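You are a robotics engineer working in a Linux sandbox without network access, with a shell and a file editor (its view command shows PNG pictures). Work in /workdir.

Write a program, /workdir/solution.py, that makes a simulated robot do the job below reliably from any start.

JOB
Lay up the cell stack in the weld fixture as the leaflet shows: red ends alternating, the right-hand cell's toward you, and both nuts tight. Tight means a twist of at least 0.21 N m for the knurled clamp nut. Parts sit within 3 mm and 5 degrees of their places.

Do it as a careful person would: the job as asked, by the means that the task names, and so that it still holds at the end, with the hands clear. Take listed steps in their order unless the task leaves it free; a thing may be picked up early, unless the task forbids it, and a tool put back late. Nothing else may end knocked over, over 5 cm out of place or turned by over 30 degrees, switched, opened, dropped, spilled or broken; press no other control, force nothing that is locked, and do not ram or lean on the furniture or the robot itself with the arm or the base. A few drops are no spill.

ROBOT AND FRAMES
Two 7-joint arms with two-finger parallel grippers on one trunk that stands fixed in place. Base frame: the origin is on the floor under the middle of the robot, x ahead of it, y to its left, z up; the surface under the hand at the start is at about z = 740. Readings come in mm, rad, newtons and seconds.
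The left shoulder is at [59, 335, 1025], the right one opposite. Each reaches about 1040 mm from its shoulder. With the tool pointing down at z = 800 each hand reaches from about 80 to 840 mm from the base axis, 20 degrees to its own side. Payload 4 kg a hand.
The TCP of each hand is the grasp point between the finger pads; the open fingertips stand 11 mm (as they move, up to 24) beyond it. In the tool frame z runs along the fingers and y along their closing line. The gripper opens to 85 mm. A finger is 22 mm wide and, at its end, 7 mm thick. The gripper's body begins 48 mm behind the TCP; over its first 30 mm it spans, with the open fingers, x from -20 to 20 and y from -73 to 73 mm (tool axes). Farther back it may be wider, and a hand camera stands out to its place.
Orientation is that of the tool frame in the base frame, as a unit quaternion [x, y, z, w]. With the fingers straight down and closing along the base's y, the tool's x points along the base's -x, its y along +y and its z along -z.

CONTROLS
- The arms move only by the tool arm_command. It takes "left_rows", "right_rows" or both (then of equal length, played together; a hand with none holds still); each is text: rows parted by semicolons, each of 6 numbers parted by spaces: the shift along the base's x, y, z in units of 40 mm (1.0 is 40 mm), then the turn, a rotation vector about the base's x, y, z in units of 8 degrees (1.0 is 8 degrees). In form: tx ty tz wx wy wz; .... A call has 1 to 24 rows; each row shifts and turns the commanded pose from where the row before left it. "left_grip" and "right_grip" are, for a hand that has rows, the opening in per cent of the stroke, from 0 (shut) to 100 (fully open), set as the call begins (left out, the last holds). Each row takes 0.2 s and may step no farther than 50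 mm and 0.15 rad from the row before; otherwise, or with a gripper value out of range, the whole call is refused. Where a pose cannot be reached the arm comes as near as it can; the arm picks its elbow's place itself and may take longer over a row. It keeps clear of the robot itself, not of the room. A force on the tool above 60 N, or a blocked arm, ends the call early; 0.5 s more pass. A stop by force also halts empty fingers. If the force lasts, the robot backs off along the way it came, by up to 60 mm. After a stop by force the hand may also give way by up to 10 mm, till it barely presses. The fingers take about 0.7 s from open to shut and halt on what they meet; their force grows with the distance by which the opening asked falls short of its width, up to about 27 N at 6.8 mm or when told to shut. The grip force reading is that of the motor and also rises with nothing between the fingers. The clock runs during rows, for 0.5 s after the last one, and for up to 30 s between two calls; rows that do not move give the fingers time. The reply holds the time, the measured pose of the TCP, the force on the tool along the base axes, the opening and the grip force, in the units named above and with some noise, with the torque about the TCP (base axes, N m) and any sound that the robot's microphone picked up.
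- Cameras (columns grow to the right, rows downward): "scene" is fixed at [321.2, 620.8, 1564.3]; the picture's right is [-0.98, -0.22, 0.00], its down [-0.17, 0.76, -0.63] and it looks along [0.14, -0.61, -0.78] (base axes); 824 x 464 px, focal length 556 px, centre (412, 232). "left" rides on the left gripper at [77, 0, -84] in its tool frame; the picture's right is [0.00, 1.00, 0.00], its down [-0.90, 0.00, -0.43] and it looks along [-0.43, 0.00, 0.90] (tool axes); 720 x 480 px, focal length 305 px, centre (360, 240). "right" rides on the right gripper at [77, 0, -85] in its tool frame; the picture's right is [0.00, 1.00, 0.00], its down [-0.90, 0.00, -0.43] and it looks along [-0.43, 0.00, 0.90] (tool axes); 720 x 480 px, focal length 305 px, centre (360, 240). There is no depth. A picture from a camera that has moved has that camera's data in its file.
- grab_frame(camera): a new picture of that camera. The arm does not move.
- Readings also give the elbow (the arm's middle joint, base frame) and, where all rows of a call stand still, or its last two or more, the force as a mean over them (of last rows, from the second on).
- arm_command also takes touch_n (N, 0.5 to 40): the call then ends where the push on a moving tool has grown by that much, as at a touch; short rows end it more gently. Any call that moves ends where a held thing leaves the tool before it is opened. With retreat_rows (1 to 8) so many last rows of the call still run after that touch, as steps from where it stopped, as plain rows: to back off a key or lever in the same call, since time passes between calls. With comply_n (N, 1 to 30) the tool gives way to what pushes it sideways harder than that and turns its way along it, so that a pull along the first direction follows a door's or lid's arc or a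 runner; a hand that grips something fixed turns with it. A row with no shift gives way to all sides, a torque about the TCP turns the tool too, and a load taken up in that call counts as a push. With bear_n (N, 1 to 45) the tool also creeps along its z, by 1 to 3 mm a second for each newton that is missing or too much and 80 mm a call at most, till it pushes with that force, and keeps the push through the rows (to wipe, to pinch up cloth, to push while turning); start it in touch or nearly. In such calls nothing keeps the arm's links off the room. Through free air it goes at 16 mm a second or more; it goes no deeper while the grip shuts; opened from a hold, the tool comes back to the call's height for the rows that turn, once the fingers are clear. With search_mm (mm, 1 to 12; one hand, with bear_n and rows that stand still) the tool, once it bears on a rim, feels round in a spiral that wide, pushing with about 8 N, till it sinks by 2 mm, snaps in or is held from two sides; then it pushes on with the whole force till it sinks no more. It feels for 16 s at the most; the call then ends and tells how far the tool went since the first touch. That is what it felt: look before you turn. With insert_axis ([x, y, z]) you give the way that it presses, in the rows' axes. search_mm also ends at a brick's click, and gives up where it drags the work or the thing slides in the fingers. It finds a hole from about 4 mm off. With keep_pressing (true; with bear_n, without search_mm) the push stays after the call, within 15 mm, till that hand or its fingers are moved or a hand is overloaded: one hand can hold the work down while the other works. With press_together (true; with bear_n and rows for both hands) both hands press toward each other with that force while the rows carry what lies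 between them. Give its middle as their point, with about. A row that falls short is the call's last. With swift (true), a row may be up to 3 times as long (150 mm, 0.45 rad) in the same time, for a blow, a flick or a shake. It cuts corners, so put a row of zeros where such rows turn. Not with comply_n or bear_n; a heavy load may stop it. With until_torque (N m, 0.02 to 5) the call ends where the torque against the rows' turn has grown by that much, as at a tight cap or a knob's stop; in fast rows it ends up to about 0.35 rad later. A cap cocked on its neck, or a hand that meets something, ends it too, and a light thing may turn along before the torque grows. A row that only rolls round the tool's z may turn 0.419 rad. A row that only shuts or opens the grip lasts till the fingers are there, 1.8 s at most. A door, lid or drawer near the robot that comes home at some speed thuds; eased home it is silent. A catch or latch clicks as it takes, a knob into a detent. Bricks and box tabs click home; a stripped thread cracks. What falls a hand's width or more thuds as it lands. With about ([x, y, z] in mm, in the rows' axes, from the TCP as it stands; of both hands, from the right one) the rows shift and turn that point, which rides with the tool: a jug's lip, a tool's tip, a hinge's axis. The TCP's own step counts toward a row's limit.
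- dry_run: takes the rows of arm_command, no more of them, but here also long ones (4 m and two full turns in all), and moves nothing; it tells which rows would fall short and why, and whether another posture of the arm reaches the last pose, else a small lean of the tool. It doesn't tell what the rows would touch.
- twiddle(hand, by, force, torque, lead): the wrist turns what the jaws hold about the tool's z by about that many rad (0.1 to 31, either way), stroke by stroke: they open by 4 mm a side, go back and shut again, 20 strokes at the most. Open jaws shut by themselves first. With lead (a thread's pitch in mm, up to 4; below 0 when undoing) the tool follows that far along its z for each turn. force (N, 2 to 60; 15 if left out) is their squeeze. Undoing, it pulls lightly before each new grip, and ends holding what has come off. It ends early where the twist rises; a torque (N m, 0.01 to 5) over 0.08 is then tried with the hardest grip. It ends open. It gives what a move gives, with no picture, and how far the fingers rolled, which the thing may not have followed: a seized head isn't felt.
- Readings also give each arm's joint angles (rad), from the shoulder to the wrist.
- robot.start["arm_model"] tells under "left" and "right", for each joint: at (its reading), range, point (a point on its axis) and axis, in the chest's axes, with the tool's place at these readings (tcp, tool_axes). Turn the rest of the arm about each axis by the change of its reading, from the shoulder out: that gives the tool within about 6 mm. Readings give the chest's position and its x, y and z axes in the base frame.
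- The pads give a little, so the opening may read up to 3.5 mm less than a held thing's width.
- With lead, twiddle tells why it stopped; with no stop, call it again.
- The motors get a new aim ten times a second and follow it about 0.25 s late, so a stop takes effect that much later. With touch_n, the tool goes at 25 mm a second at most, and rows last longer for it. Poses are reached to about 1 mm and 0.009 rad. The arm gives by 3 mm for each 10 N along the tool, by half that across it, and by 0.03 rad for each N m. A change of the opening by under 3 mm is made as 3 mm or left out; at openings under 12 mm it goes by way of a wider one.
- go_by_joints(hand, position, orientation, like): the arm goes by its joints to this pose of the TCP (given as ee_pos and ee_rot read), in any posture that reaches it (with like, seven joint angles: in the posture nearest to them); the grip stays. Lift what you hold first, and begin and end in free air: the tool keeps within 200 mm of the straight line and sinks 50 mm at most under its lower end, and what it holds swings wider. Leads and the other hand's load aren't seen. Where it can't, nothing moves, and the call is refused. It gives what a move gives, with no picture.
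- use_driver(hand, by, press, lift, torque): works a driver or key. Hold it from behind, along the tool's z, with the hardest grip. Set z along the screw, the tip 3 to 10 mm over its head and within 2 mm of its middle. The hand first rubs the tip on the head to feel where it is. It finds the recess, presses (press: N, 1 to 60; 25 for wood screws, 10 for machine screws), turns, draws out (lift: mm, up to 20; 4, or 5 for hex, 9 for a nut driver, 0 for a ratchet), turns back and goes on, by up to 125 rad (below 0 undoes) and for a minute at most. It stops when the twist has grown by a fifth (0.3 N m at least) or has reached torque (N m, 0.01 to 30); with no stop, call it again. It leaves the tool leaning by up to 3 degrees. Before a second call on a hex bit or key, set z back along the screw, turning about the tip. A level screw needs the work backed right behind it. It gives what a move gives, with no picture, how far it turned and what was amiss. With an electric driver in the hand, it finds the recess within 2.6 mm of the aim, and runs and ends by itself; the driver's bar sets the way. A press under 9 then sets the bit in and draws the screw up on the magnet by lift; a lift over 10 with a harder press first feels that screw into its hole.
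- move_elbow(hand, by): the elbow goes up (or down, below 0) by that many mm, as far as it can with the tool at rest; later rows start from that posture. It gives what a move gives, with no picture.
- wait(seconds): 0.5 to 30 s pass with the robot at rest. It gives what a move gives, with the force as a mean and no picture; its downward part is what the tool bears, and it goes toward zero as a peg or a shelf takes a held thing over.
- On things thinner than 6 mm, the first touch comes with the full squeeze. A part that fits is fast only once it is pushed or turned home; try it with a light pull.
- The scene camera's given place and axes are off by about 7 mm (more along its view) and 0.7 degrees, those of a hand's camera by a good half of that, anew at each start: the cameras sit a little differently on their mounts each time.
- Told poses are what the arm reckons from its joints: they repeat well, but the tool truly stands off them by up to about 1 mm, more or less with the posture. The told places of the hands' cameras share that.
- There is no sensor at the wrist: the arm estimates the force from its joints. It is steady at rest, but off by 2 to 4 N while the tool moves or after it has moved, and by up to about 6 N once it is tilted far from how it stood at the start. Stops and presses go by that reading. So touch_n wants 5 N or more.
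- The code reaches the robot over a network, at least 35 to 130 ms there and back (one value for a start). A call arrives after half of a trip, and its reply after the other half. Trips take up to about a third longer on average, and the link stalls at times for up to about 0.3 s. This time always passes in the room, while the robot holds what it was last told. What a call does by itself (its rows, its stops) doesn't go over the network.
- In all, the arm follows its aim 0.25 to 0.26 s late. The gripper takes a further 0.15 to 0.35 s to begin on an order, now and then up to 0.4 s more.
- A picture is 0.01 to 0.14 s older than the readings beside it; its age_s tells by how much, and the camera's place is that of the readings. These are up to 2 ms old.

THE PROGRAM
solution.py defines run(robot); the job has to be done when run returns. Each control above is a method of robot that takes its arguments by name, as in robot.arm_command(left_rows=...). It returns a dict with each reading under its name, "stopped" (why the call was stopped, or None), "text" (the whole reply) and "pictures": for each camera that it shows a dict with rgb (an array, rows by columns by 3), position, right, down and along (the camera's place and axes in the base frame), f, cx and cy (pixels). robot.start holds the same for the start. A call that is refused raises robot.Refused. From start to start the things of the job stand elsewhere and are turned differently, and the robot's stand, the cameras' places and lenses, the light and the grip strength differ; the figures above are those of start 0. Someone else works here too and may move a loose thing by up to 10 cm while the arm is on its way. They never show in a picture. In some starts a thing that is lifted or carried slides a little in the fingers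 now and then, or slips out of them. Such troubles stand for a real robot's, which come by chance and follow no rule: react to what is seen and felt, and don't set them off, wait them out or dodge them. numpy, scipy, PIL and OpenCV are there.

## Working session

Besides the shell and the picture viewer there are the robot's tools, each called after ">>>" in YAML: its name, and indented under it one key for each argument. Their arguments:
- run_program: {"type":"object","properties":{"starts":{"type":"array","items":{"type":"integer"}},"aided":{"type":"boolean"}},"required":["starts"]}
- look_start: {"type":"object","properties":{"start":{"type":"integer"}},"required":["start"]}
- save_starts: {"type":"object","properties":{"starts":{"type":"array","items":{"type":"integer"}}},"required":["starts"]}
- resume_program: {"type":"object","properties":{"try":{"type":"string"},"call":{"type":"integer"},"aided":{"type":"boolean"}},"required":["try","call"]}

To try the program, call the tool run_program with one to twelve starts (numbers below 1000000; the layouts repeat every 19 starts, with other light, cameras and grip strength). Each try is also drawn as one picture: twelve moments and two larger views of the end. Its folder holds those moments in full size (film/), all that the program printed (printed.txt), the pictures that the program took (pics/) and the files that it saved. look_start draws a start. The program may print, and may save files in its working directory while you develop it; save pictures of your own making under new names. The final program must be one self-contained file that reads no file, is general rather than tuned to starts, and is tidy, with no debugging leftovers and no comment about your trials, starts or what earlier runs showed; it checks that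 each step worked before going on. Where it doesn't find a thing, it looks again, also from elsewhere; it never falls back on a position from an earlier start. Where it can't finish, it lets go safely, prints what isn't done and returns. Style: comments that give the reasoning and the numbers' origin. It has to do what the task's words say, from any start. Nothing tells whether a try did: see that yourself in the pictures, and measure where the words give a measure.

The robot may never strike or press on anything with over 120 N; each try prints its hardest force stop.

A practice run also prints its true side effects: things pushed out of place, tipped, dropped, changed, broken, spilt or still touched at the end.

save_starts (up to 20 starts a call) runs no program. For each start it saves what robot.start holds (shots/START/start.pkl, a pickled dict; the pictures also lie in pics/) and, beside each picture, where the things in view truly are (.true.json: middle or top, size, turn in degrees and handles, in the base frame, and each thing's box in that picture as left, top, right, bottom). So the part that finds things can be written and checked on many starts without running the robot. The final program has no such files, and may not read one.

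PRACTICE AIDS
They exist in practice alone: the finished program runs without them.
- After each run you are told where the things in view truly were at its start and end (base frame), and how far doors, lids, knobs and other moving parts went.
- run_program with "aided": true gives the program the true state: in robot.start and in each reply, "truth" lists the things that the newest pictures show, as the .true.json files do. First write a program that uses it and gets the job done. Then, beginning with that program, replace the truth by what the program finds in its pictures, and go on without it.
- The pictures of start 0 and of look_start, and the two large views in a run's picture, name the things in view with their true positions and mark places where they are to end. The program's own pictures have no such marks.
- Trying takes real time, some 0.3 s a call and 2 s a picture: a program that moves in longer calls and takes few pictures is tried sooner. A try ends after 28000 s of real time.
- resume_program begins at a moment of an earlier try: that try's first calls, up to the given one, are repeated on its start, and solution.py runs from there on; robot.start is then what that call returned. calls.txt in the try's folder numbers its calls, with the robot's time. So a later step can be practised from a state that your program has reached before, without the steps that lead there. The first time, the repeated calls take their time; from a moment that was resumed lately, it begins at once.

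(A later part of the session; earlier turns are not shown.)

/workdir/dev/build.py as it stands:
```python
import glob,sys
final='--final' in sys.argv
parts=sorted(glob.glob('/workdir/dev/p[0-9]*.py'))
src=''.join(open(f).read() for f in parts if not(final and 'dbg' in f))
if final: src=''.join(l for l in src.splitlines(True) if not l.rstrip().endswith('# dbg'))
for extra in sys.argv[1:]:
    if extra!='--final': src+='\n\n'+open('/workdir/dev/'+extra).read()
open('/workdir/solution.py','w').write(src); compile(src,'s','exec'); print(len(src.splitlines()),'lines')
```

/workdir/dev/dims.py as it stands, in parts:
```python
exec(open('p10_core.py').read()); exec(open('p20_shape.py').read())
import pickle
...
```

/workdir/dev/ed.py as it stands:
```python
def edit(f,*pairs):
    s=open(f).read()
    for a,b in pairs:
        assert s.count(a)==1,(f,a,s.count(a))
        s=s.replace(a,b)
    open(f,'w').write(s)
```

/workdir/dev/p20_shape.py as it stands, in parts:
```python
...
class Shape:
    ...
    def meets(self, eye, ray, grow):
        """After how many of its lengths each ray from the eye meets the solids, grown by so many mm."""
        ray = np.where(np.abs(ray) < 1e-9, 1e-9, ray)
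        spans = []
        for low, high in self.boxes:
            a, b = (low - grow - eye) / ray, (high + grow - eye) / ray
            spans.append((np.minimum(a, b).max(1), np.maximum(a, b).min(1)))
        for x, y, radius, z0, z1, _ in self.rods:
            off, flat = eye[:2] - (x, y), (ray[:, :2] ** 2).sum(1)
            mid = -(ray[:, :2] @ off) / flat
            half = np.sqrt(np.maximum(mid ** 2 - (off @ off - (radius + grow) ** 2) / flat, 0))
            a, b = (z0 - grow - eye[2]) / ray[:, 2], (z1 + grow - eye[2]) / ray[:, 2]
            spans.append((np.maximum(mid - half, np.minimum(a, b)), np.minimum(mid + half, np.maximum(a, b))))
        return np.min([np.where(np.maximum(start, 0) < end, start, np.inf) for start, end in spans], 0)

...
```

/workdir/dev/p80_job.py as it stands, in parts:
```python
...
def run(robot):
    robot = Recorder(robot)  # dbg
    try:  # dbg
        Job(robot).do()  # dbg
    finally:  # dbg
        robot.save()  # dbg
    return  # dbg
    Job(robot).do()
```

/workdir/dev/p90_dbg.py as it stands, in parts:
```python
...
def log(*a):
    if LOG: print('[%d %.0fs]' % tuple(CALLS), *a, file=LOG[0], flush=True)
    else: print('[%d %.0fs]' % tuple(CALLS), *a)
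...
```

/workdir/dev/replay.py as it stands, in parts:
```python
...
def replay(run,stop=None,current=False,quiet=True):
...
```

```bash
cd /workdir/dev; python3 - <<'EOF'
from ed import edit
edit('p20_shape.py',("        return np.min([np.where(np.maximum(start, 0) < end, start, np.inf) for start, end in spans], 0)",
"        hits = [np.where(np.maximum(start, 0) < end, start, np.inf) for start, end in spans]\n        return np.min(hits + [np.full(len(ray), np.inf)], 0)"))
edit('p80_job.py',("    finally:  # dbg\n","    except Exception:  # dbg\n        import traceback; log(traceback.format_exc()); print('CRASH')  # dbg\n    finally:  # dbg\n"))
EOF
python3 build.py; cat > t42.py <<'EOF'
from replay import *
import sys
for run in sys.argv[2:]:
    job,f,ns=replay(run,int(sys.argv[1]),True,False)
EOF
python3 t42.py 90 020_start4 020_start8 2>&1 | cut -c1-220
```

```text
2188 lines
DIVERGED at 43 grab_frame dry_run
DIVERGED at 60 grab_frame arm_command
[0 0s] spot [(np.float64(0.96), '(643.67 -115.14 740.00 | 0.00 0.00 -0.07)'), (np.float64(0.96), '(647.56 -122.32 740.00 | 0.00 0.00 -0.01)')]
[7 14s] spot [(np.float64(0.99), '(647.05 -114.97 740.00 | 0.00 0.00 0.00)')]
[7 14s] calibrated right [ 0.38  0.03 -5.26 -0.23 -0.39  0.02  0.33 -0.11 -0.49] 0.6970251901697843 (647.55 -114.10 739.96 | -0.02 0.04 0.16)
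[25 47s] spot [(np.float64(1.0), '(644.11 -107.10 740.00 | 0.00 0.00 0.01)')]
[25 47s] calibrated left [ 2.77 -0.6  -2.29  0.33  0.44  0.01  0.17  0.18 -1.06] 0.68714716049456 (646.49 -113.24 740.40 | -0.03 0.21 0.24)
[36 66s]   new cell (682.08 184.41 745.53 | 0.06 0.24 0.24) 0.63
[36 66s]   new cell (682.17 69.59 745.70 | 0.74 0.10 0.20) 0.59
[36 66s]   new cell (648.43 380.16 739.01 | 0.32 -0.13 -48.73) 0.7
[36 66s]   new cell (682.29 126.26 745.67 | -0.04 0.12 0.25) 0.62
[36 66s]   new busbar carrier (503.56 -408.58 740.23 | -0.09 0.09 5.32) 0.59
[36 66s]   new separator (693.03 -374.02 744.85 | 1.77 -0.01 0.14) 0.63
[36 66s]   new separator (693.30 -333.58 744.80 | -1.54 0.02 0.19) 0.71
[36 66s]   new separator (693.38 -414.11 744.84 | -1.76 -0.19 0.02) 0.72
[36 66s]   new pressure plate (693.20 -454.07 744.29 | -0.08 0.11 0.10) 0.64
[36 66s]   new pressure plate (693.31 -294.28 744.99 | -0.39 0.12 0.16) 0.58
[36 66s]   new bridge busbar (524.79 53.56 740.83 | -0.03 -0.03 97.05) 0.68
[36 66s]   new bridge busbar (547.23 158.95 740.44 | 0.02 -0.32 125.20) 0.66
[36 66s]   new bridge busbar (455.24 163.02 741.28 | 0.17 -0.01 32.38) 0.68
[36 66s]   new clamp nut (484.00 -202.59 741.02 | 0.02 -0.00 -0.00) 0.69
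[36 66s]   new clamp nut (472.78 -123.14 741.01 | -0.04 0.10 -0.00) 0.69
[36 66s]   new red pole lug (441.62 -48.34 741.53 | 0.15 -0.14 147.52) 0.74
[36 66s]   new black pole lug (504.95 -23.95 742.09 | 0.09 -0.08 141.08) 0.68
[36 66s]   rack [(np.float64(2.6), '(45.30 -219.42 0.00 | 0.00 0.00 -0.12)'), (np.float64(1.5), '(44.64 -298.12 0.00 | 0.00 0.00 -0.19)'), (np.float64(5.4), '(45.04 -260.17 0.00 | 0.00 0.00 -0.17)')]
[36 66s]   rack [(np.float64(3.8), '(35.40 327.20 0.00 | 0.00 0.00 -0.06)'), (np.float64(6.3), '(35.20 269.64 0.00 | -0.00 0.00 -0.13)'), (np.float64(3.1), '(35.02 154.00 0.00 | 0.00 0.00 -0.06)'), (np.float64(3.8), '(35
[38 100s] middle separator   right cost 1.9 place side [ 0  0 80  0  0  0] w 3 depth 22.0 lean 18 (693.30 -333.58 744.80 | -1.54 0.02 0.19) -> (647.55 -114.10 754.00 | 0.00 0.00 0.16)
[40 105s]   inspect True (-0.45 -0.88 0.02 | -0.34 0.00 0.14)
Trouble: the right arm fell short of its aim
[42 110s] TROUBLE the right arm fell short of its aim
[0 0s] spot [(np.float64(1.0), '(650.19 -64.18 740.00 | 0.00 0.00 -0.18)'), (np.float64(0.96), '(647.30 -62.51 740.00 | 0.00 0.00 0.03)')]
[7 16s] spot [(np.float64(0.97), '(646.11 -64.23 740.00 | 0.00 0.00 -0.04)')]
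[7 16s] calibrated right [-0.19 -1.62 -0.97  0.15  0.05  0.02  0.3   0.2  -0.92] 0.6572979427532243 (646.62 -65.00 741.14 | -0.03 -0.08 -0.08)
[25 49s] spot [(np.float64(0.96), '(639.28 -68.57 740.00 | 0.00 0.00 0.00)')]
[25 49s] calibrated left [-0.08 -4.33 -8.67 -0.11 -0.12  0.06  0.59 -0.11 -0.05] 0.6815819387907183 (646.12 -66.79 740.53 | -0.09 0.02 -0.20)
[36 68s]   new cell (682.86 233.80 744.87 | -0.16 -0.35 -0.23) 0.66
[36 68s]   new cell (681.96 118.42 745.53 | 0.37 -0.10 -0.02) 0.6
[36 68s]   new cell (682.29 175.65 745.45 | -0.22 -0.30 -0.11) 0.63
[36 68s]   new cell (877.67 252.24 739.18 | 0.10 0.01 177.92) 0.64
[36 68s]   new busbar carrier (500.41 -356.07 740.05 | 0.02 0.15 176.53) 0.54
[36 68s]   new separator (691.32 -325.94 744.80 | 1.16 -0.03 -0.11) 0.65
[36 68s]   new separator (691.25 -285.47 744.95 | -1.98 -0.07 -0.09) 0.71
[36 68s]   new separator (692.17 -365.42 745.13 | -1.88 -0.09 -0.14) 0.73
[36 68s]   new pressure plate (691.48 -245.68 745.10 | -0.54 -0.04 -0.15) 0.6
[36 68s]   new pressure plate (692.10 -405.43 744.76 | -0.23 0.32 -0.16) 0.58
[36 68s]   new bridge busbar (489.00 -81.03 739.74 | 0.07 0.03 66.05) 0.67
[36 68s]   new bridge busbar (767.42 56.63 739.94 | -0.16 0.11 160.11) 0.68
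[36 68s]   new bridge busbar (486.22 120.33 739.37 | -0.11 0.04 128.49) 0.69
[36 68s]   new clamp nut (475.26 -178.15 740.87 | -0.03 -0.10 0.00) 0.6
[36 68s]   new clamp nut (475.58 47.32 740.47 | -0.07 -0.06 0.00) 0.66
[36 68s]   new red pole lug (427.50 180.44 739.53 | 0.08 0.01 5.88) 0.7
[36 68s]   new black pole lug (545.54 96.51 740.38 | -0.02 -0.02 128.03) 0.7
[36 68s]   rack [(np.float64(2.6), '(45.89 -220.28 0.00 | 0.00 0.00 0.70)'), (np.float64(1.3), '(46.65 -300.22 0.00 | 0.00 0.00 -0.03)'), (np.float64(5.5), '(45.97 -260.59 0.00 | 0.00 -0.00 0.51)')]
[36 68s]   rack [(np.float64(2.9), '(35.28 327.68 0.00 | 0.00 -0.00 -0.12)'), (np.float64(6.6), '(35.17 269.82 0.00 | -0.00 -0.00 -0.08)'), (np.float64(3.2), '(35.20 153.89 0.00 | 0.00 0.00 0.28)'), (np.float64(4.2), '(3
[36 68s]   hemmed? bridge busbar [np.float64(6.986918344823057), np.float64(10.247901376301868)]
[38 101s] STAGE bridge busbar   right cost 8.5 place side [ 0  0 20  0  0 90] w 24 depth 12.5 lean -24 (767.42 56.63 739.94 | -0.16 0.11 160.11) -> (446.68 -24.71 740.00 | 0.00 0.00 90.00)
[40 106s]   inspect True (0.50 -0.07 0.00 | 0.01 -0.00 -0.20)
[43 110s]   hover [0.72 0.72] 1.0 (-0.43 -0.06 -0.03 | 0.01 -0.00 -0.09) (767.40 56.78 739.92 | -0.14 0.11 159.83)
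[46 115s]   gripped 24.1 39.6 [0.  1.1 1. ] (0.00 0.51 0.25 | 0.12 0.15 -0.40)
[47 115s]   TRUTH gripped off [-0.3   0.36  0.21] tilt 0 mine 0.2
[52 124s]   held ['0.83', '0.75', '0.75', '0.74'] (0.82 -0.03 -0.48 | -0.01 -0.07 0.04)
[52 124s]   in hand (0.76 -0.03 -0.13 | -0.01 -0.01 0.05) w 24.1
[52 124s]   TRUTH gauge off [-1.35 -0.67  0.59] tilt 0 mine 0.1
[54 128s]   set down (0.25 -0.93 -0.77 | -0.08 0.04 0.27) [-0.4  0.1  4.3]
[57 131s] middle separator   right cost 0.7 place side [ 0  0 80  0  0  0] w 3 depth 22.0 lean 18 (691.25 -285.47 744.95 | -1.98 -0.07 -0.09) -> (646.62 -65.00 754.00 | 0.00 0.00 -0.08)
```

```bash
cd /workdir/dev; python3 build.py x_drop.py; rm -rf ../runs/021_*
```

```text
2215 lines
```

>>> run_program:
  starts: [0,9,14,15,16,17]
  aided: true

```text
start 0: the program ran to its end; ended at 291 s after 162 calls; force stops 0; side effects: st sheet1 is still touched; picture: runs/022_start0/film.png
truly, at the start (base frame, mm): prismatic cell middle [632.0, 242.0, 793.0], turned -90.0 degrees; prismatic cell middle [632.0, 184.0, 793.0], turned -90.0 degrees; prismatic cell middle [632.0, 126.0, 793.0], turned -90.0 degrees; prismatic cell middle [632.0, 68.0, 793.0], turned -90.0 degrees; pressure plate middle [642.0, -295.0, 788.0], turned -90.0 degrees; pressure plate middle [642.0, -455.0, 788.0], turned -90.0 degrees; insulating separator middle [642.0, -334.0, 786.0], turned -90.0 degrees; insulating separator middle [642.0, -376.0, 786.0], turned -90.0 degrees; insulating separator middle [642.0, -414.0, 786.0], turned -90.0 degrees; busbar carrier middle [460.0, -378.0, 753.0], turned -84.0 degrees; bridge busbar middle [610.0, 348.0, 750.0], turned 39.0 degrees; bridge busbar middle [417.0, 140.0, 750.0], turned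 -61.0 degrees; bridge busbar middle [411.0, 274.0, 750.0], turned -160.0 degrees; black pole lug middle [503.0, 74.0, 751.0], turned 20.0 degrees; red pole lug middle [395.0, 17.0, 751.0], turned -57.0 degrees; knurled clamp nut middle [446.0, -43.0, 748.0], turned -20.0 degrees
truly, at the end (base frame, mm): prismatic cell middle [632.0, 242.0, 793.0], turned -90.0 degrees; prismatic cell middle [632.0, 184.0, 793.0], turned -90.0 degrees; prismatic cell middle [632.0, 126.0, 793.0], turned -90.0 degrees; prismatic cell middle [632.0, 68.0, 793.0], turned -90.0 degrees; pressure plate middle [642.0, -293.0, 788.0], turned -90.0 degrees; pressure plate middle [642.0, -455.0, 788.0], turned -90.0 degrees; insulating separator middle [631.0, -338.0, 775.0], turned -119.0 degrees; insulating separator middle [569.0, -1.0, 981.0], turned -109.0 degrees; insulating separator middle [642.0, -414.0, 786.0], turned -90.0 degrees; busbar carrier middle [460.0, -378.0, 753.0], turned -84.0 degrees; bridge busbar middle [610.0, 348.0, 750.0], turned 39.0 degrees; bridge busbar middle [411.0, 274.0, 750.0], turned -160.0 degrees; black pole lug middle [503.0, 74.0, 751.0], turned 20.0 degrees; red pole lug middle [395.0, 17.0, 751.0], turned -57.0 degrees; knurled clamp nut middle [446.0, -43.0, 748.0], turned -20.0 degrees; knurled clamp nut middle [432.0, -166.0, 748.0], turned 30.0 degrees
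Trouble: the separator slipped out of the fingers
Trouble: the separator slipped out of the fingers
CRASH

start 9: the program ran to its end; ended at 251 s after 103 calls; force stops 0; side effects: st sheet2 is still touched; picture: runs/022_start9/film.png
truly, at the start (base frame, mm): prismatic cell middle [664.0, 457.0, 753.0], turned 122.0 degrees; prismatic cell middle [632.0, 284.0, 793.0], turned -90.0 degrees; prismatic cell middle [632.0, 226.0, 793.0], turned -90.0 degrees; prismatic cell middle [675.0, 118.0, 787.0], turned -90.0 degrees; pressure plate middle [642.0, -195.0, 788.0], turned -90.0 degrees; pressure plate middle [642.0, -355.0, 788.0], turned -90.0 degrees; insulating separator middle [642.0, -234.0, 786.0], turned -90.0 degrees; insulating separator middle [642.0, -276.0, 786.0], turned -90.0 degrees; insulating separator middle [642.0, -314.0, 786.0], turned -90.0 degrees; busbar carrier middle [461.0, -317.0, 753.0], turned -93.0 degrees; bridge busbar middle [426.0, 340.0, 750.0], turned -16.0 degrees; bridge busbar middle [420.0, 119.0, 750.0], turned 86.0 degrees; bridge busbar middle [396.0, 4.0, 750.0], turned 94.0 degrees; black pole lug middle [438.0, 214.0, 751.0], turned 68.0 degrees; red pole lug middle [424.0, -150.0, 751.0], turned 91.0 degrees; knurled clamp nut middle [483.0, -58.0, 748.0], turned 60.0 degrees
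truly, at the end (base frame, mm): prismatic cell middle [664.0, 457.0, 753.0], turned 122.0 degrees; prismatic cell middle [632.0, 284.0, 793.0], turned -90.0 degrees; prismatic cell middle [632.0, 226.0, 793.0], turned -90.0 degrees; prismatic cell middle [675.0, 118.0, 787.0], turned -90.0 degrees; pressure plate middle [642.0, -195.0, 788.0], turned -90.0 degrees; pressure plate middle [642.0, -355.0, 788.0], turned -90.0 degrees; insulating separator middle [629.0, -79.0, 776.0], turned -159.0 degrees; insulating separator middle [642.0, -276.0, 786.0], turned -90.0 degrees; insulating separator middle [567.0, 0.0, 981.0], turned -109.0 degrees; busbar carrier middle [461.0, -317.0, 753.0], turned -93.0 degrees; bridge busbar middle [426.0, 340.0, 750.0], turned -16.0 degrees; bridge busbar middle [420.0, 119.0, 750.0], turned 86.0 degrees; black pole lug middle [438.0, 214.0, 751.0], turned 68.0 degrees; red pole lug middle [424.0, -150.0, 751.0], turned 91.0 degrees; knurled clamp nut middle [483.0, -58.0, 748.0], turned 60.0 degrees; knurled clamp nut middle [481.0, -149.0, 748.0], turned -119.0 degrees
Trouble: the separator slipped out of the fingers
Trouble: the separator slipped out of the fingers
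CRASH

start 14: the program ran to its end; ended at 2107 s after 920 calls; force stops 0; side effects: none; picture: runs/022_start14/film.png
truly, at the start (base frame, mm): prismatic cell middle [394.0, 267.0, 787.0], turned -91.0 degrees; prismatic cell middle [582.0, 234.0, 793.0], turned -90.0 degrees; prismatic cell middle [582.0, 176.0, 793.0], turned -90.0 degrees; prismatic cell middle [582.0, 118.0, 793.0], turned -90.0 degrees; pressure plate middle [592.0, -245.0, 788.0], turned -90.0 degrees; pressure plate middle [592.0, -405.0, 788.0], turned -90.0 degrees; insulating separator middle [592.0, -284.0, 786.0], turned -90.0 degrees; insulating separator middle [592.0, -326.0, 786.0], turned -90.0 degrees; insulating separator middle [592.0, -364.0, 786.0], turned -90.0 degrees; busbar carrier middle [416.0, -391.0, 753.0], turned -91.0 degrees; bridge busbar middle [348.0, 70.0, 750.0], turned -126.0 degrees; bridge busbar middle [702.0, 383.0, 750.0], turned 176.0 degrees; bridge busbar middle [419.0, 119.0, 750.0], turned 35.0 degrees; black pole lug middle [424.0, 215.0, 751.0], turned -22.0 degrees; red pole lug middle [404.0, -9.0, 751.0], turned -177.0 degrees; knurled clamp nut middle [381.0, -84.0, 748.0], turned 112.0 degrees
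truly, at the end (base frame, mm): prismatic cell middle [394.0, 267.0, 787.0], turned -91.0 degrees; prismatic cell middle [582.0, 234.0, 793.0], turned -90.0 degrees; prismatic cell middle [582.0, 176.0, 793.0], turned -90.0 degrees; prismatic cell middle [582.0, 118.0, 793.0], turned -90.0 degrees; pressure plate middle [569.0, 10.0, 794.0], turned -76.0 degrees; pressure plate middle [590.0, -455.0, 762.0], turned -90.0 degrees; insulating separator middle [619.0, -202.0, 768.0], turned -90.0 degrees; insulating separator middle [528.0, -94.0, 776.0], turned -20.0 degrees; insulating separator middle [542.0, -98.0, 784.0], turned -20.0 degrees; busbar carrier middle [416.0, -391.0, 753.0], turned -91.0 degrees; bridge busbar middle [348.0, 70.0, 750.0], turned -126.0 degrees; bridge busbar middle [702.0, 383.0, 750.0], turned 176.0 degrees; bridge busbar middle [419.0, 119.0, 750.0], turned 35.0 degrees; black pole lug middle [424.0, 215.0, 751.0], turned -22.0 degrees; red pole lug middle [404.0, -9.0, 751.0], turned -177.0 degrees; knurled clamp nut middle [381.0, -193.0, 748.0], turned -175.0 degrees
Trouble: the separator slipped out of the fingers
Trouble: the separator slipped out of the fingers
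Trouble: the separator slipped out of the fingers
Trouble: the pressure plate slipped out of the fingers
Trouble: the pressure plate slipped out of the fingers
Trouble: the pressure plate slipped out of the fingers
Trouble: the pressure plate slipped out of the fingers
Trouble: no separator can be reached
Trouble: the middle separator did not go in
Trouble: the middle separator did not go in
Trouble: the middle separator did not go in
Trouble: the separator slipped out of the fingers
Trouble: no separator was found
Giving up: a step could not be finished
Not in place: middle separator, left separator, right separator, left plate, right plate, cell 3 from the right, cell 1 from the right, cell 2 from the right, cell 4 from the right, carrier, left nut, right nut, far left bridge, far right bridge, near bridge, black lug, red lug

start 15: the program ran to its end; ended at 195 s after 81 calls; force stops 0; side effects: st sheet1 is still touched; picture: runs/022_start15/film.png
truly, at the start (base frame, mm): prismatic cell middle [510.0, 474.0, 791.0], turned -15.0 degrees; prismatic cell middle [482.0, 334.0, 793.0], turned -90.0 degrees; prismatic cell middle [482.0, 276.0, 793.0], turned -90.0 degrees; prismatic cell middle [482.0, 218.0, 793.0], turned -90.0 degrees; pressure plate middle [492.0, -145.0, 788.0], turned -90.0 degrees; pressure plate middle [492.0, -305.0, 788.0], turned -90.0 degrees; insulating separator middle [492.0, -184.0, 786.0], turned -90.0 degrees; insulating separator middle [492.0, -226.0, 786.0], turned -90.0 degrees; insulating separator middle [492.0, -264.0, 786.0], turned -90.0 degrees; busbar carrier middle [312.0, -161.0, 753.0], turned 94.0 degrees; bridge busbar middle [332.0, 370.0, 750.0], turned -1.0 degrees; bridge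 busbar middle [274.0, 140.0, 750.0], turned 134.0 degrees; bridge busbar middle [291.0, 248.0, 750.0], turned 113.0 degrees; black pole lug middle [590.0, 94.0, 751.0], turned 86.0 degrees; red pole lug middle [359.0, 297.0, 751.0], turned -10.0 degrees; knurled clamp nut middle [326.0, 46.0, 748.0], turned -22.0 degrees
truly, at the end (base frame, mm): prismatic cell middle [510.0, 474.0, 791.0], turned -15.0 degrees; prismatic cell middle [482.0, 334.0, 793.0], turned -90.0 degrees; prismatic cell middle [482.0, 276.0, 793.0], turned -90.0 degrees; prismatic cell middle [482.0, 218.0, 793.0], turned -90.0 degrees; pressure plate middle [492.0, -145.0, 788.0], turned -90.0 degrees; pressure plate middle [492.0, -305.0, 788.0], turned -90.0 degrees; insulating separator middle [492.0, -184.0, 786.0], turned -90.0 degrees; insulating separator middle [417.0, -2.0, 982.0], turned -109.0 degrees; insulating separator middle [492.0, -264.0, 786.0], turned -90.0 degrees; busbar carrier middle [312.0, -161.0, 753.0], turned 94.0 degrees; bridge busbar middle [332.0, 370.0, 750.0], turned -1.0 degrees; bridge busbar middle [274.0, 140.0, 750.0], turned 134.0 degrees; bridge busbar middle [291.0, 248.0, 750.0], turned 113.0 degrees; black pole lug middle [590.0, 94.0, 751.0], turned 86.0 degrees; red pole lug middle [359.0, 297.0, 751.0], turned -10.0 degrees; knurled clamp nut middle [326.0, 46.0, 748.0], turned -22.0 degrees
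Trouble: the separator slipped out of the fingers
CRASH

start 16: the program ran to its end; ended at 186 s after 78 calls; force stops 0; side effects: st sheet0 is still touched; picture: runs/022_start16/film.png
truly, at the start (base frame, mm): prismatic cell middle [582.0, 292.0, 793.0], turned -90.0 degrees; prismatic cell middle [582.0, 234.0, 793.0], turned -90.0 degrees; prismatic cell middle [582.0, 176.0, 793.0], turned -90.0 degrees; prismatic cell middle [582.0, 118.0, 793.0], turned -90.0 degrees; pressure plate middle [592.0, -245.0, 788.0], turned -90.0 degrees; pressure plate middle [592.0, -405.0, 788.0], turned -90.0 degrees; insulating separator middle [592.0, -284.0, 786.0], turned -90.0 degrees; insulating separator middle [592.0, -326.0, 786.0], turned -90.0 degrees; insulating separator middle [592.0, -364.0, 786.0], turned -90.0 degrees; busbar carrier middle [403.0, -344.0, 753.0], turned -92.0 degrees; bridge busbar middle [677.0, 350.0, 750.0], turned 119.0 degrees; bridge busbar middle [363.0, 132.0, 750.0], turned 75.0 degrees; bridge busbar middle [456.0, 319.0, 750.0], turned 104.0 degrees; black pole lug middle [707.0, -75.0, 751.0], turned 20.0 degrees; red pole lug middle [356.0, -153.0, 751.0], turned 103.0 degrees; knurled clamp nut middle [372.0, -29.0, 748.0], turned 78.0 degrees
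truly, at the end (base frame, mm): prismatic cell middle [582.0, 292.0, 793.0], turned -90.0 degrees; prismatic cell middle [582.0, 234.0, 793.0], turned -90.0 degrees; prismatic cell middle [582.0, 176.0, 793.0], turned -90.0 degrees; prismatic cell middle [582.0, 118.0, 793.0], turned -90.0 degrees; pressure plate middle [592.0, -244.0, 788.0], turned -90.0 degrees; pressure plate middle [592.0, -405.0, 788.0], turned -90.0 degrees; insulating separator middle [517.0, -1.0, 980.0], turned -119.0 degrees; insulating separator middle [592.0, -326.0, 786.0], turned -90.0 degrees; insulating separator middle [592.0, -364.0, 786.0], turned -90.0 degrees; busbar carrier middle [403.0, -344.0, 753.0], turned -92.0 degrees; bridge busbar middle [456.0, 319.0, 750.0], turned 104.0 degrees; black pole lug middle [707.0, -75.0, 751.0], turned 20.0 degrees; red pole lug middle [356.0, -153.0, 751.0], turned 103.0 degrees; knurled clamp nut middle [372.0, -29.0, 748.0], turned 78.0 degrees; knurled clamp nut middle [426.0, -166.0, 748.0], turned -152.0 degrees; leaflet middle [859.0, 43.0, 873.0], turned -96.0 degrees
Trouble: the separator slipped out of the fingers
CRASH

start 17: the program ran to its end; ended at 195 s after 79 calls; force stops 0; side effects: st sheet1 is still touched; picture: runs/022_start17/film.png
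truly, at the start (base frame, mm): prismatic cell middle [426.0, 279.0, 787.0], turned -64.0 degrees; prismatic cell middle [482.0, 134.0, 793.0], turned -90.0 degrees; prismatic cell middle [482.0, 76.0, 793.0], turned -90.0 degrees; prismatic cell middle [482.0, 18.0, 793.0], turned -90.0 degrees; pressure plate middle [492.0, -345.0, 788.0], turned -90.0 degrees; pressure plate middle [492.0, -505.0, 788.0], turned -90.0 degrees; insulating separator middle [492.0, -384.0, 786.0], turned -90.0 degrees; insulating separator middle [492.0, -426.0, 786.0], turned -90.0 degrees; insulating separator middle [492.0, -464.0, 786.0], turned -90.0 degrees; busbar carrier middle [289.0, -408.0, 753.0], turned -91.0 degrees; bridge busbar middle [299.0, 175.0, 750.0], turned -67.0 degrees; bridge busbar middle [249.0, 58.0, 750.0], turned 82.0 degrees; bridge busbar middle [343.0, 17.0, 750.0], turned 66.0 degrees; black pole lug middle [616.0, 66.0, 751.0], turned 14.0 degrees; red pole lug middle [599.0, -167.0, 751.0], turned 68.0 degrees; knurled clamp nut middle [287.0, -130.0, 748.0], turned -161.0 degrees
truly, at the end (base frame, mm): prismatic cell middle [426.0, 279.0, 787.0], turned -64.0 degrees; prismatic cell middle [482.0, 134.0, 793.0], turned -90.0 degrees; prismatic cell middle [482.0, 76.0, 793.0], turned -90.0 degrees; prismatic cell middle [482.0, 18.0, 793.0], turned -90.0 degrees; pressure plate middle [492.0, -345.0, 788.0], turned -90.0 degrees; pressure plate middle [492.0, -505.0, 788.0], turned -90.0 degrees; insulating separator middle [492.0, -384.0, 786.0], turned -90.0 degrees; insulating separator middle [417.0, 0.0, 980.0], turned 71.0 degrees; insulating separator middle [492.0, -464.0, 786.0], turned -90.0 degrees; busbar carrier middle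 [289.0, -408.0, 753.0], turned -91.0 degrees; bridge busbar middle [299.0, 175.0, 750.0], turned -67.0 degrees; bridge busbar middle [249.0, 58.0, 750.0], turned 82.0 degrees; bridge busbar middle [343.0, 17.0, 750.0], turned 66.0 degrees; black pole lug middle [616.0, 66.0, 751.0], turned 14.0 degrees; red pole lug middle [599.0, -167.0, 751.0], turned 68.0 degrees; knurled clamp nut middle [287.0, -130.0, 748.0], turned -161.0 degrees
Trouble: the separator slipped out of the fingers
CRASH
```

```bash
cd /workdir/runs; tail -42 022_start0/log.txt | cut -c1-260; for s in 9 15 16 17; do echo == $s; grep -A30 TROUBLE 022_start$s/log.txt | grep -v "^  \|Trace" | cut -c1-240 | tail -12; done
```

```text
[120 212s]   anchor 0.6 (-0.26 -0.29 -0.48 | -0.13 -0.13 0.03) miss (0.87 -0.64 57.19 | 0.29 0.12 -0.08)
[122 213s]   anchor 0.62 (-0.23 0.06 -0.06 | -0.11 -0.12 0.02) miss (-0.25 -1.00 52.54 | -0.22 0.03 0.43)
[123 215s]   fed True short 0 (-0.03 0.94 41.24 | 0.06 -0.07 0.33) [-0.1  1.  -0.7]
[123 215s]   CAUGHT
[129 221s]   held ['0.12', '0.04', '0.03', '0.01'] (-0.01 0.00 -2.13 | -0.00 -0.04 -0.00)
[129 221s]   in hand (-0.03 0.02 -0.01 | -0.01 0.00 -0.02) w 1.9
[129 221s]   TRUTH gauge off [ 12.54  12.49 -15.55] tilt 28 mine 0.2
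[131 223s]   anchor 0.57 (-0.08 -0.17 0.17 | -0.13 -0.15 0.02) miss (1.84 -0.83 60.46 | 0.05 -0.08 -0.15)
[133 224s]   anchor 0.57 (-0.21 -0.21 -0.21 | -0.12 -0.14 0.02) miss (1.47 -0.03 55.02 | 0.02 0.01 -0.14)
[134 226s] TROUBLE the separator slipped out of the fingers
[143 250s]   sighting separator [ 596.58 -114.59  740.  ] 0.54 (612.64 -98.24 772.32 | 77.98 12.81 -42.69) TRUTH (array([0.53, 0.25, 1.56]), 102, 0.0)
[144 250s] middle separator RESCUE RELAY right cost 8.0 lift side [-16   2  40 -90   0   0] w 80 depth 1.5 lean 0 (612.64 -98.24 772.32 | 77.98 12.81 -42.69) -> (566.09 -27.32 950.79 | 42.30 9.10 169.32)
[147 268s]   hover [0.59 0.75 0.73 0.65 0.6 ] 1.0 (-0.11 -0.05 -0.02 | 0.07 0.01 -0.05) (612.57 -98.15 772.30 | 78.05 12.85 -42.69)
[149 271s]   way False (-0.16 0.18 0.47 | 0.10 0.16 -0.11) [0.3 0.1 0.2]
[151 275s]   gripped 79.9 26.8 [ 0.2 -0.2  1.3] (0.55 0.13 5.99 | 0.10 0.16 -0.11)
[152 275s]   TRUTH gripped off [-0.58 -0.12  1.19] tilt 102 mine 78.3
[154 278s]   TRUTH lifted off [ 0.01 -0.34  1.01] tilt 102 mine 78.3
[154 278s]   meeting (566.09 -27.33 950.80 | 42.34 9.00 169.43) place side [ 32   0  80   0   0 180] w 3 depth 18.0 lean 15 [ 580.89   -7.93  987.22   45.73  -15.65 -186.65] [ 531.44   39.49 1009.4   -45.73  -15.65   -8.19]
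[162 290s] Traceback (most recent call last):
  File "solution.py", line 2099, in run
    Job(robot).do()  # dbg
    ~~~~~~~~~~~~~^^
  File "solution.py", line 2083, in do
    self.work(step)
    ~~~~~~~~~^^^^^^
  File "solution.py", line 2067, in work
    self.advance(places)
    ~~~~~~~~~~~~^^^^^^^^
  File "solution.py", line 2031, in advance
    move = self.hand_over(move)
  File "solution.py", line 1817, in hand_over
    thing.pose, edges = tumbled_fit(views, thing.kind, thing.pose, reach, fingers)
                        ~~~~~~~~~~~^^^^^^^^^^^^^^^^^^^^^^^^^^^^^^^^^^^^^^^^^^^^^^^
  File "solution.py", line 1187, in tumbled_fit
    T, _ = settle(views, kind, T, (reach, reach, reach, turn, turn, turn if kind.period else 1e-3), reach, others, middle)
           ~~~~~~^^^^^^^^^^^^^^^^^^^^^^^^^^^^^^^^^^^^^^^^^^^^^^^^^^^^^^^^^^^^^^^^^^^^^^^^^^^^^^^^^^^^^^^^^^^^^^^^^^^^^^^^^
  File "solution.py", line 2123, in settle
    FITS.append(dict(call=CALLS[0], by=f.f_code.co_name, views=[(*v.raw, v.err) for v in views], kind=kind.name, T=T, out=out[0], score=out[1], others=[(k.name, P) for k, P in others], about=about, spread=spread, reach=reach))
                                                                                                                                                         ^^^^^^
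AttributeError: 'Shape' object has no attribute 'name'. Did you mean: 'frame'?

[162 290s] real time 428 cpu 120
== 9
[71 176s]   TRUTH gripped off [-1.01 -0.43  1.11] tilt 1 mine 1.6
[73 180s] INJECT drop separator 7 13
[76 184s] TROUBLE the separator slipped out of the fingers
[85 213s]   sighting separator [634.63 -29.43 740.  ] 0.5 (630.74 -104.38 800.42 | -88.77 -2.65 -1.88) TRUTH (array([-1.01, -0.59,  0.73]), 89, -159.0)
[86 213s] left separator RESCUE RELAY right cost 6.9 lift side [16 -2 40 90  0  0] w 80 depth 1.5 lean 0 (630.74 -104.38 800.42 | -88.77 -2.65 -1.88) -> (577.25 -28.28 953.42 | -45.00 -20.00 0.00)
[89 232s]   hover [0.68 0.68 0.64 0.73 0.54] 0.99 (0.01 0.05 -0.01 | -0.02 0.02 -0.01) (630.75 -104.39 800.37 | -88.79 -2.66 -1.90)
[91 235s]   way False (-0.40 0.10 -0.38 | 0.14 0.05 -0.16) [ 0.  -0.1 -1.3]
[93 239s]   gripped 80.0 31.3 [ 0.  -0.5  1. ] (0.18 0.16 5.50 | 0.14 0.05 -0.16)
[94 239s]   TRUTH gripped off [-1.02  0.13  1.02] tilt 89 mine 88.9
[96 242s]   TRUTH lifted off [-0.19 -0.37  0.74] tilt 89 mine 88.9
[96 242s]   meeting (577.25 -28.28 953.42 | -44.99 -20.03 -0.03) place side [-32   0  80   0   0   0] w 3 depth 18.0 lean 0 [580.63  -5.28 990.37  45.76 -15.65   8.35] [526.37  32.6  999.66 -45.76 -15.65  -8.4 ]
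AttributeError: 'Shape' object has no attribute 'name'. Did you mean: 'frame'?
== 15
[53 118s] TROUBLE the separator slipped out of the fingers
[62 148s]   sighting separator [481.19  34.57 740.  ] 0.54 (459.80 104.01 779.89 | -85.71 18.85 -168.41) TRUTH (array([0.13, 1.26, 1.28]), 94, -180.0)
[63 148s] middle separator RESCUE RELAY right cost 6.8 lift side [  48   -2   40    0 -127  127] w 80 depth 1.5 lean 0 (459.80 104.01 779.89 | -85.71 18.85 -168.41) -> (418.66 -27.67 951.16 | -42.66 -11.33 -8.62)
[66 167s]   hover [0.64 0.7  0.7  0.75 0.43] 0.2 (0.01 -0.07 -0.02 | -0.13 -0.00 0.01) (459.76 104.02 779.95 | -85.84 18.86 -168.40)
[68 169s]   way False (-0.49 -0.05 0.38 | 0.09 0.30 0.06) [-1.5 -0.1 -0.2]
[70 174s]   gripped 80.0 43.4 [-0.5 -1.   2.9] (-0.52 0.28 5.03 | -0.09 0.06 0.21)
[71 174s]   TRUTH gripped off [1.03 0.71 1.45] tilt 94 mine 86.2
[73 177s]   TRUTH lifted off [0.9  1.64 1.68] tilt 94 mine 86.0
[73 177s]   meeting (418.66 -27.67 951.16 | -42.67 -11.30 -8.58) place side [ 0  0 80  0  0  0] w 3 depth 22.0 lean 12 [ 461.14  -12.56  994.57   45.75  -15.66 -183.64] [ 412.14   30.79 1010.99  -45.75  -15.66   -8.3 ]
AttributeError: 'Shape' object has no attribute 'name'. Did you mean: 'frame'?
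== 16
[51 115s] TROUBLE the separator slipped out of the fingers
[60 144s]   sighting separator [ 590.  -215.6  740. ] 0.53 (645.16 -144.50 754.71 | -79.80 -10.17 -174.24) TRUTH (array([-0.36,  0.55,  0.32]), 100, 51.0)
[61 144s] middle separator RESCUE RELAY right cost 8.4 lift side [ -48   -2   40    0 -127  127] w 80 depth 6.3 lean 10 (645.16 -144.50 754.71 | -79.80 -10.17 -174.24) -> (541.37 -26.80 962.02 | -52.14 -42.92 13.50)
[64 162s]   hover [0.72 0.66 0.7  0.73 0.49] 0.74 (-0.02 0.05 -0.01 | 0.04 0.00 0.01) (645.17 -144.50 754.66 | -79.77 -10.16 -174.24)
[66 165s]   way False (-0.68 0.24 -0.27 | -0.32 -0.02 -0.04) [ 0.5  2.  -0.7]
[67 167s]   gripped 79.9 34.2 [ 0.8  2.1 -0.9] (-0.78 0.14 -0.76 | -0.09 -0.00 -0.04)
[68 167s]   TRUTH gripped off [-0.5   0.45  0.67] tilt 100 mine 80.1
[70 170s]   TRUTH lifted off [-0.03  0.17  1.11] tilt 100 mine 80.1
[70 170s]   meeting (534.74 -28.18 957.26 | -45.81 -35.36 1.73) place side [  0   0  80   0   0 180] w 3 depth 22.0 lean 12 [ 475.53   -8.75  959.3    44.71  -15.85 -160.04] [ 501.69   30.96 1006.75  -44.71  -15.85  162.07]
AttributeError: 'Shape' object has no attribute 'name'. Did you mean: 'frame'?
== 17
[52 121s] TROUBLE the separator slipped out of the fingers
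[61 151s]   sighting separator [ 482.92 -165.64  740.  ] 0.55 (413.80 -186.62 755.28 | 89.61 0.08 119.92) TRUTH (array([-0.47, -0.34, -0.55]), 90, 30.0)
[62 151s] middle separator RESCUE RELAY right cost 9.4 lift side [  0   2  40   0 127 127] w 80 depth 1.5 lean 0 (413.80 -186.62 755.28 | 89.61 0.08 119.92) -> (427.72 -28.28 953.42 | 45.00 20.00 180.00)
[65 170s]   hover [0.74 0.72 0.7  0.67 0.54] 1.0 (-0.03 -0.20 -0.02 | 0.03 -0.00 0.15) (413.80 -186.65 755.08 | 89.65 -0.07 119.92)
[67 173s]   way False (-0.68 0.53 -0.08 | -0.02 -0.25 0.02) [0.1 0.1 1.6]
[69 178s]   gripped 80.0 44.7 [-0.3 -1.7  8.1] (0.45 0.37 0.62 | 0.04 -0.15 0.02)
[70 178s]   TRUTH gripped off [-0.81 -0.64 -0.06] tilt 90 mine 89.8
[72 181s]   TRUTH lifted off [-1.11 -0.59  0.8 ] tilt 90 mine 89.4
[72 181s]   meeting (427.72 -28.28 953.42 | 45.04 19.89 -179.88) place side [-32   0  80   0   0 180] w 3 depth 18.0 lean 0 [414.67  -8.72 988.06  45.76 -15.65   8.35] [ 436.99   32.64 1021.51  -45.76  -15.65   -8.2 ]
AttributeError: 'Shape' object has no attribute 'name'. Did you mean: 'frame'?
```

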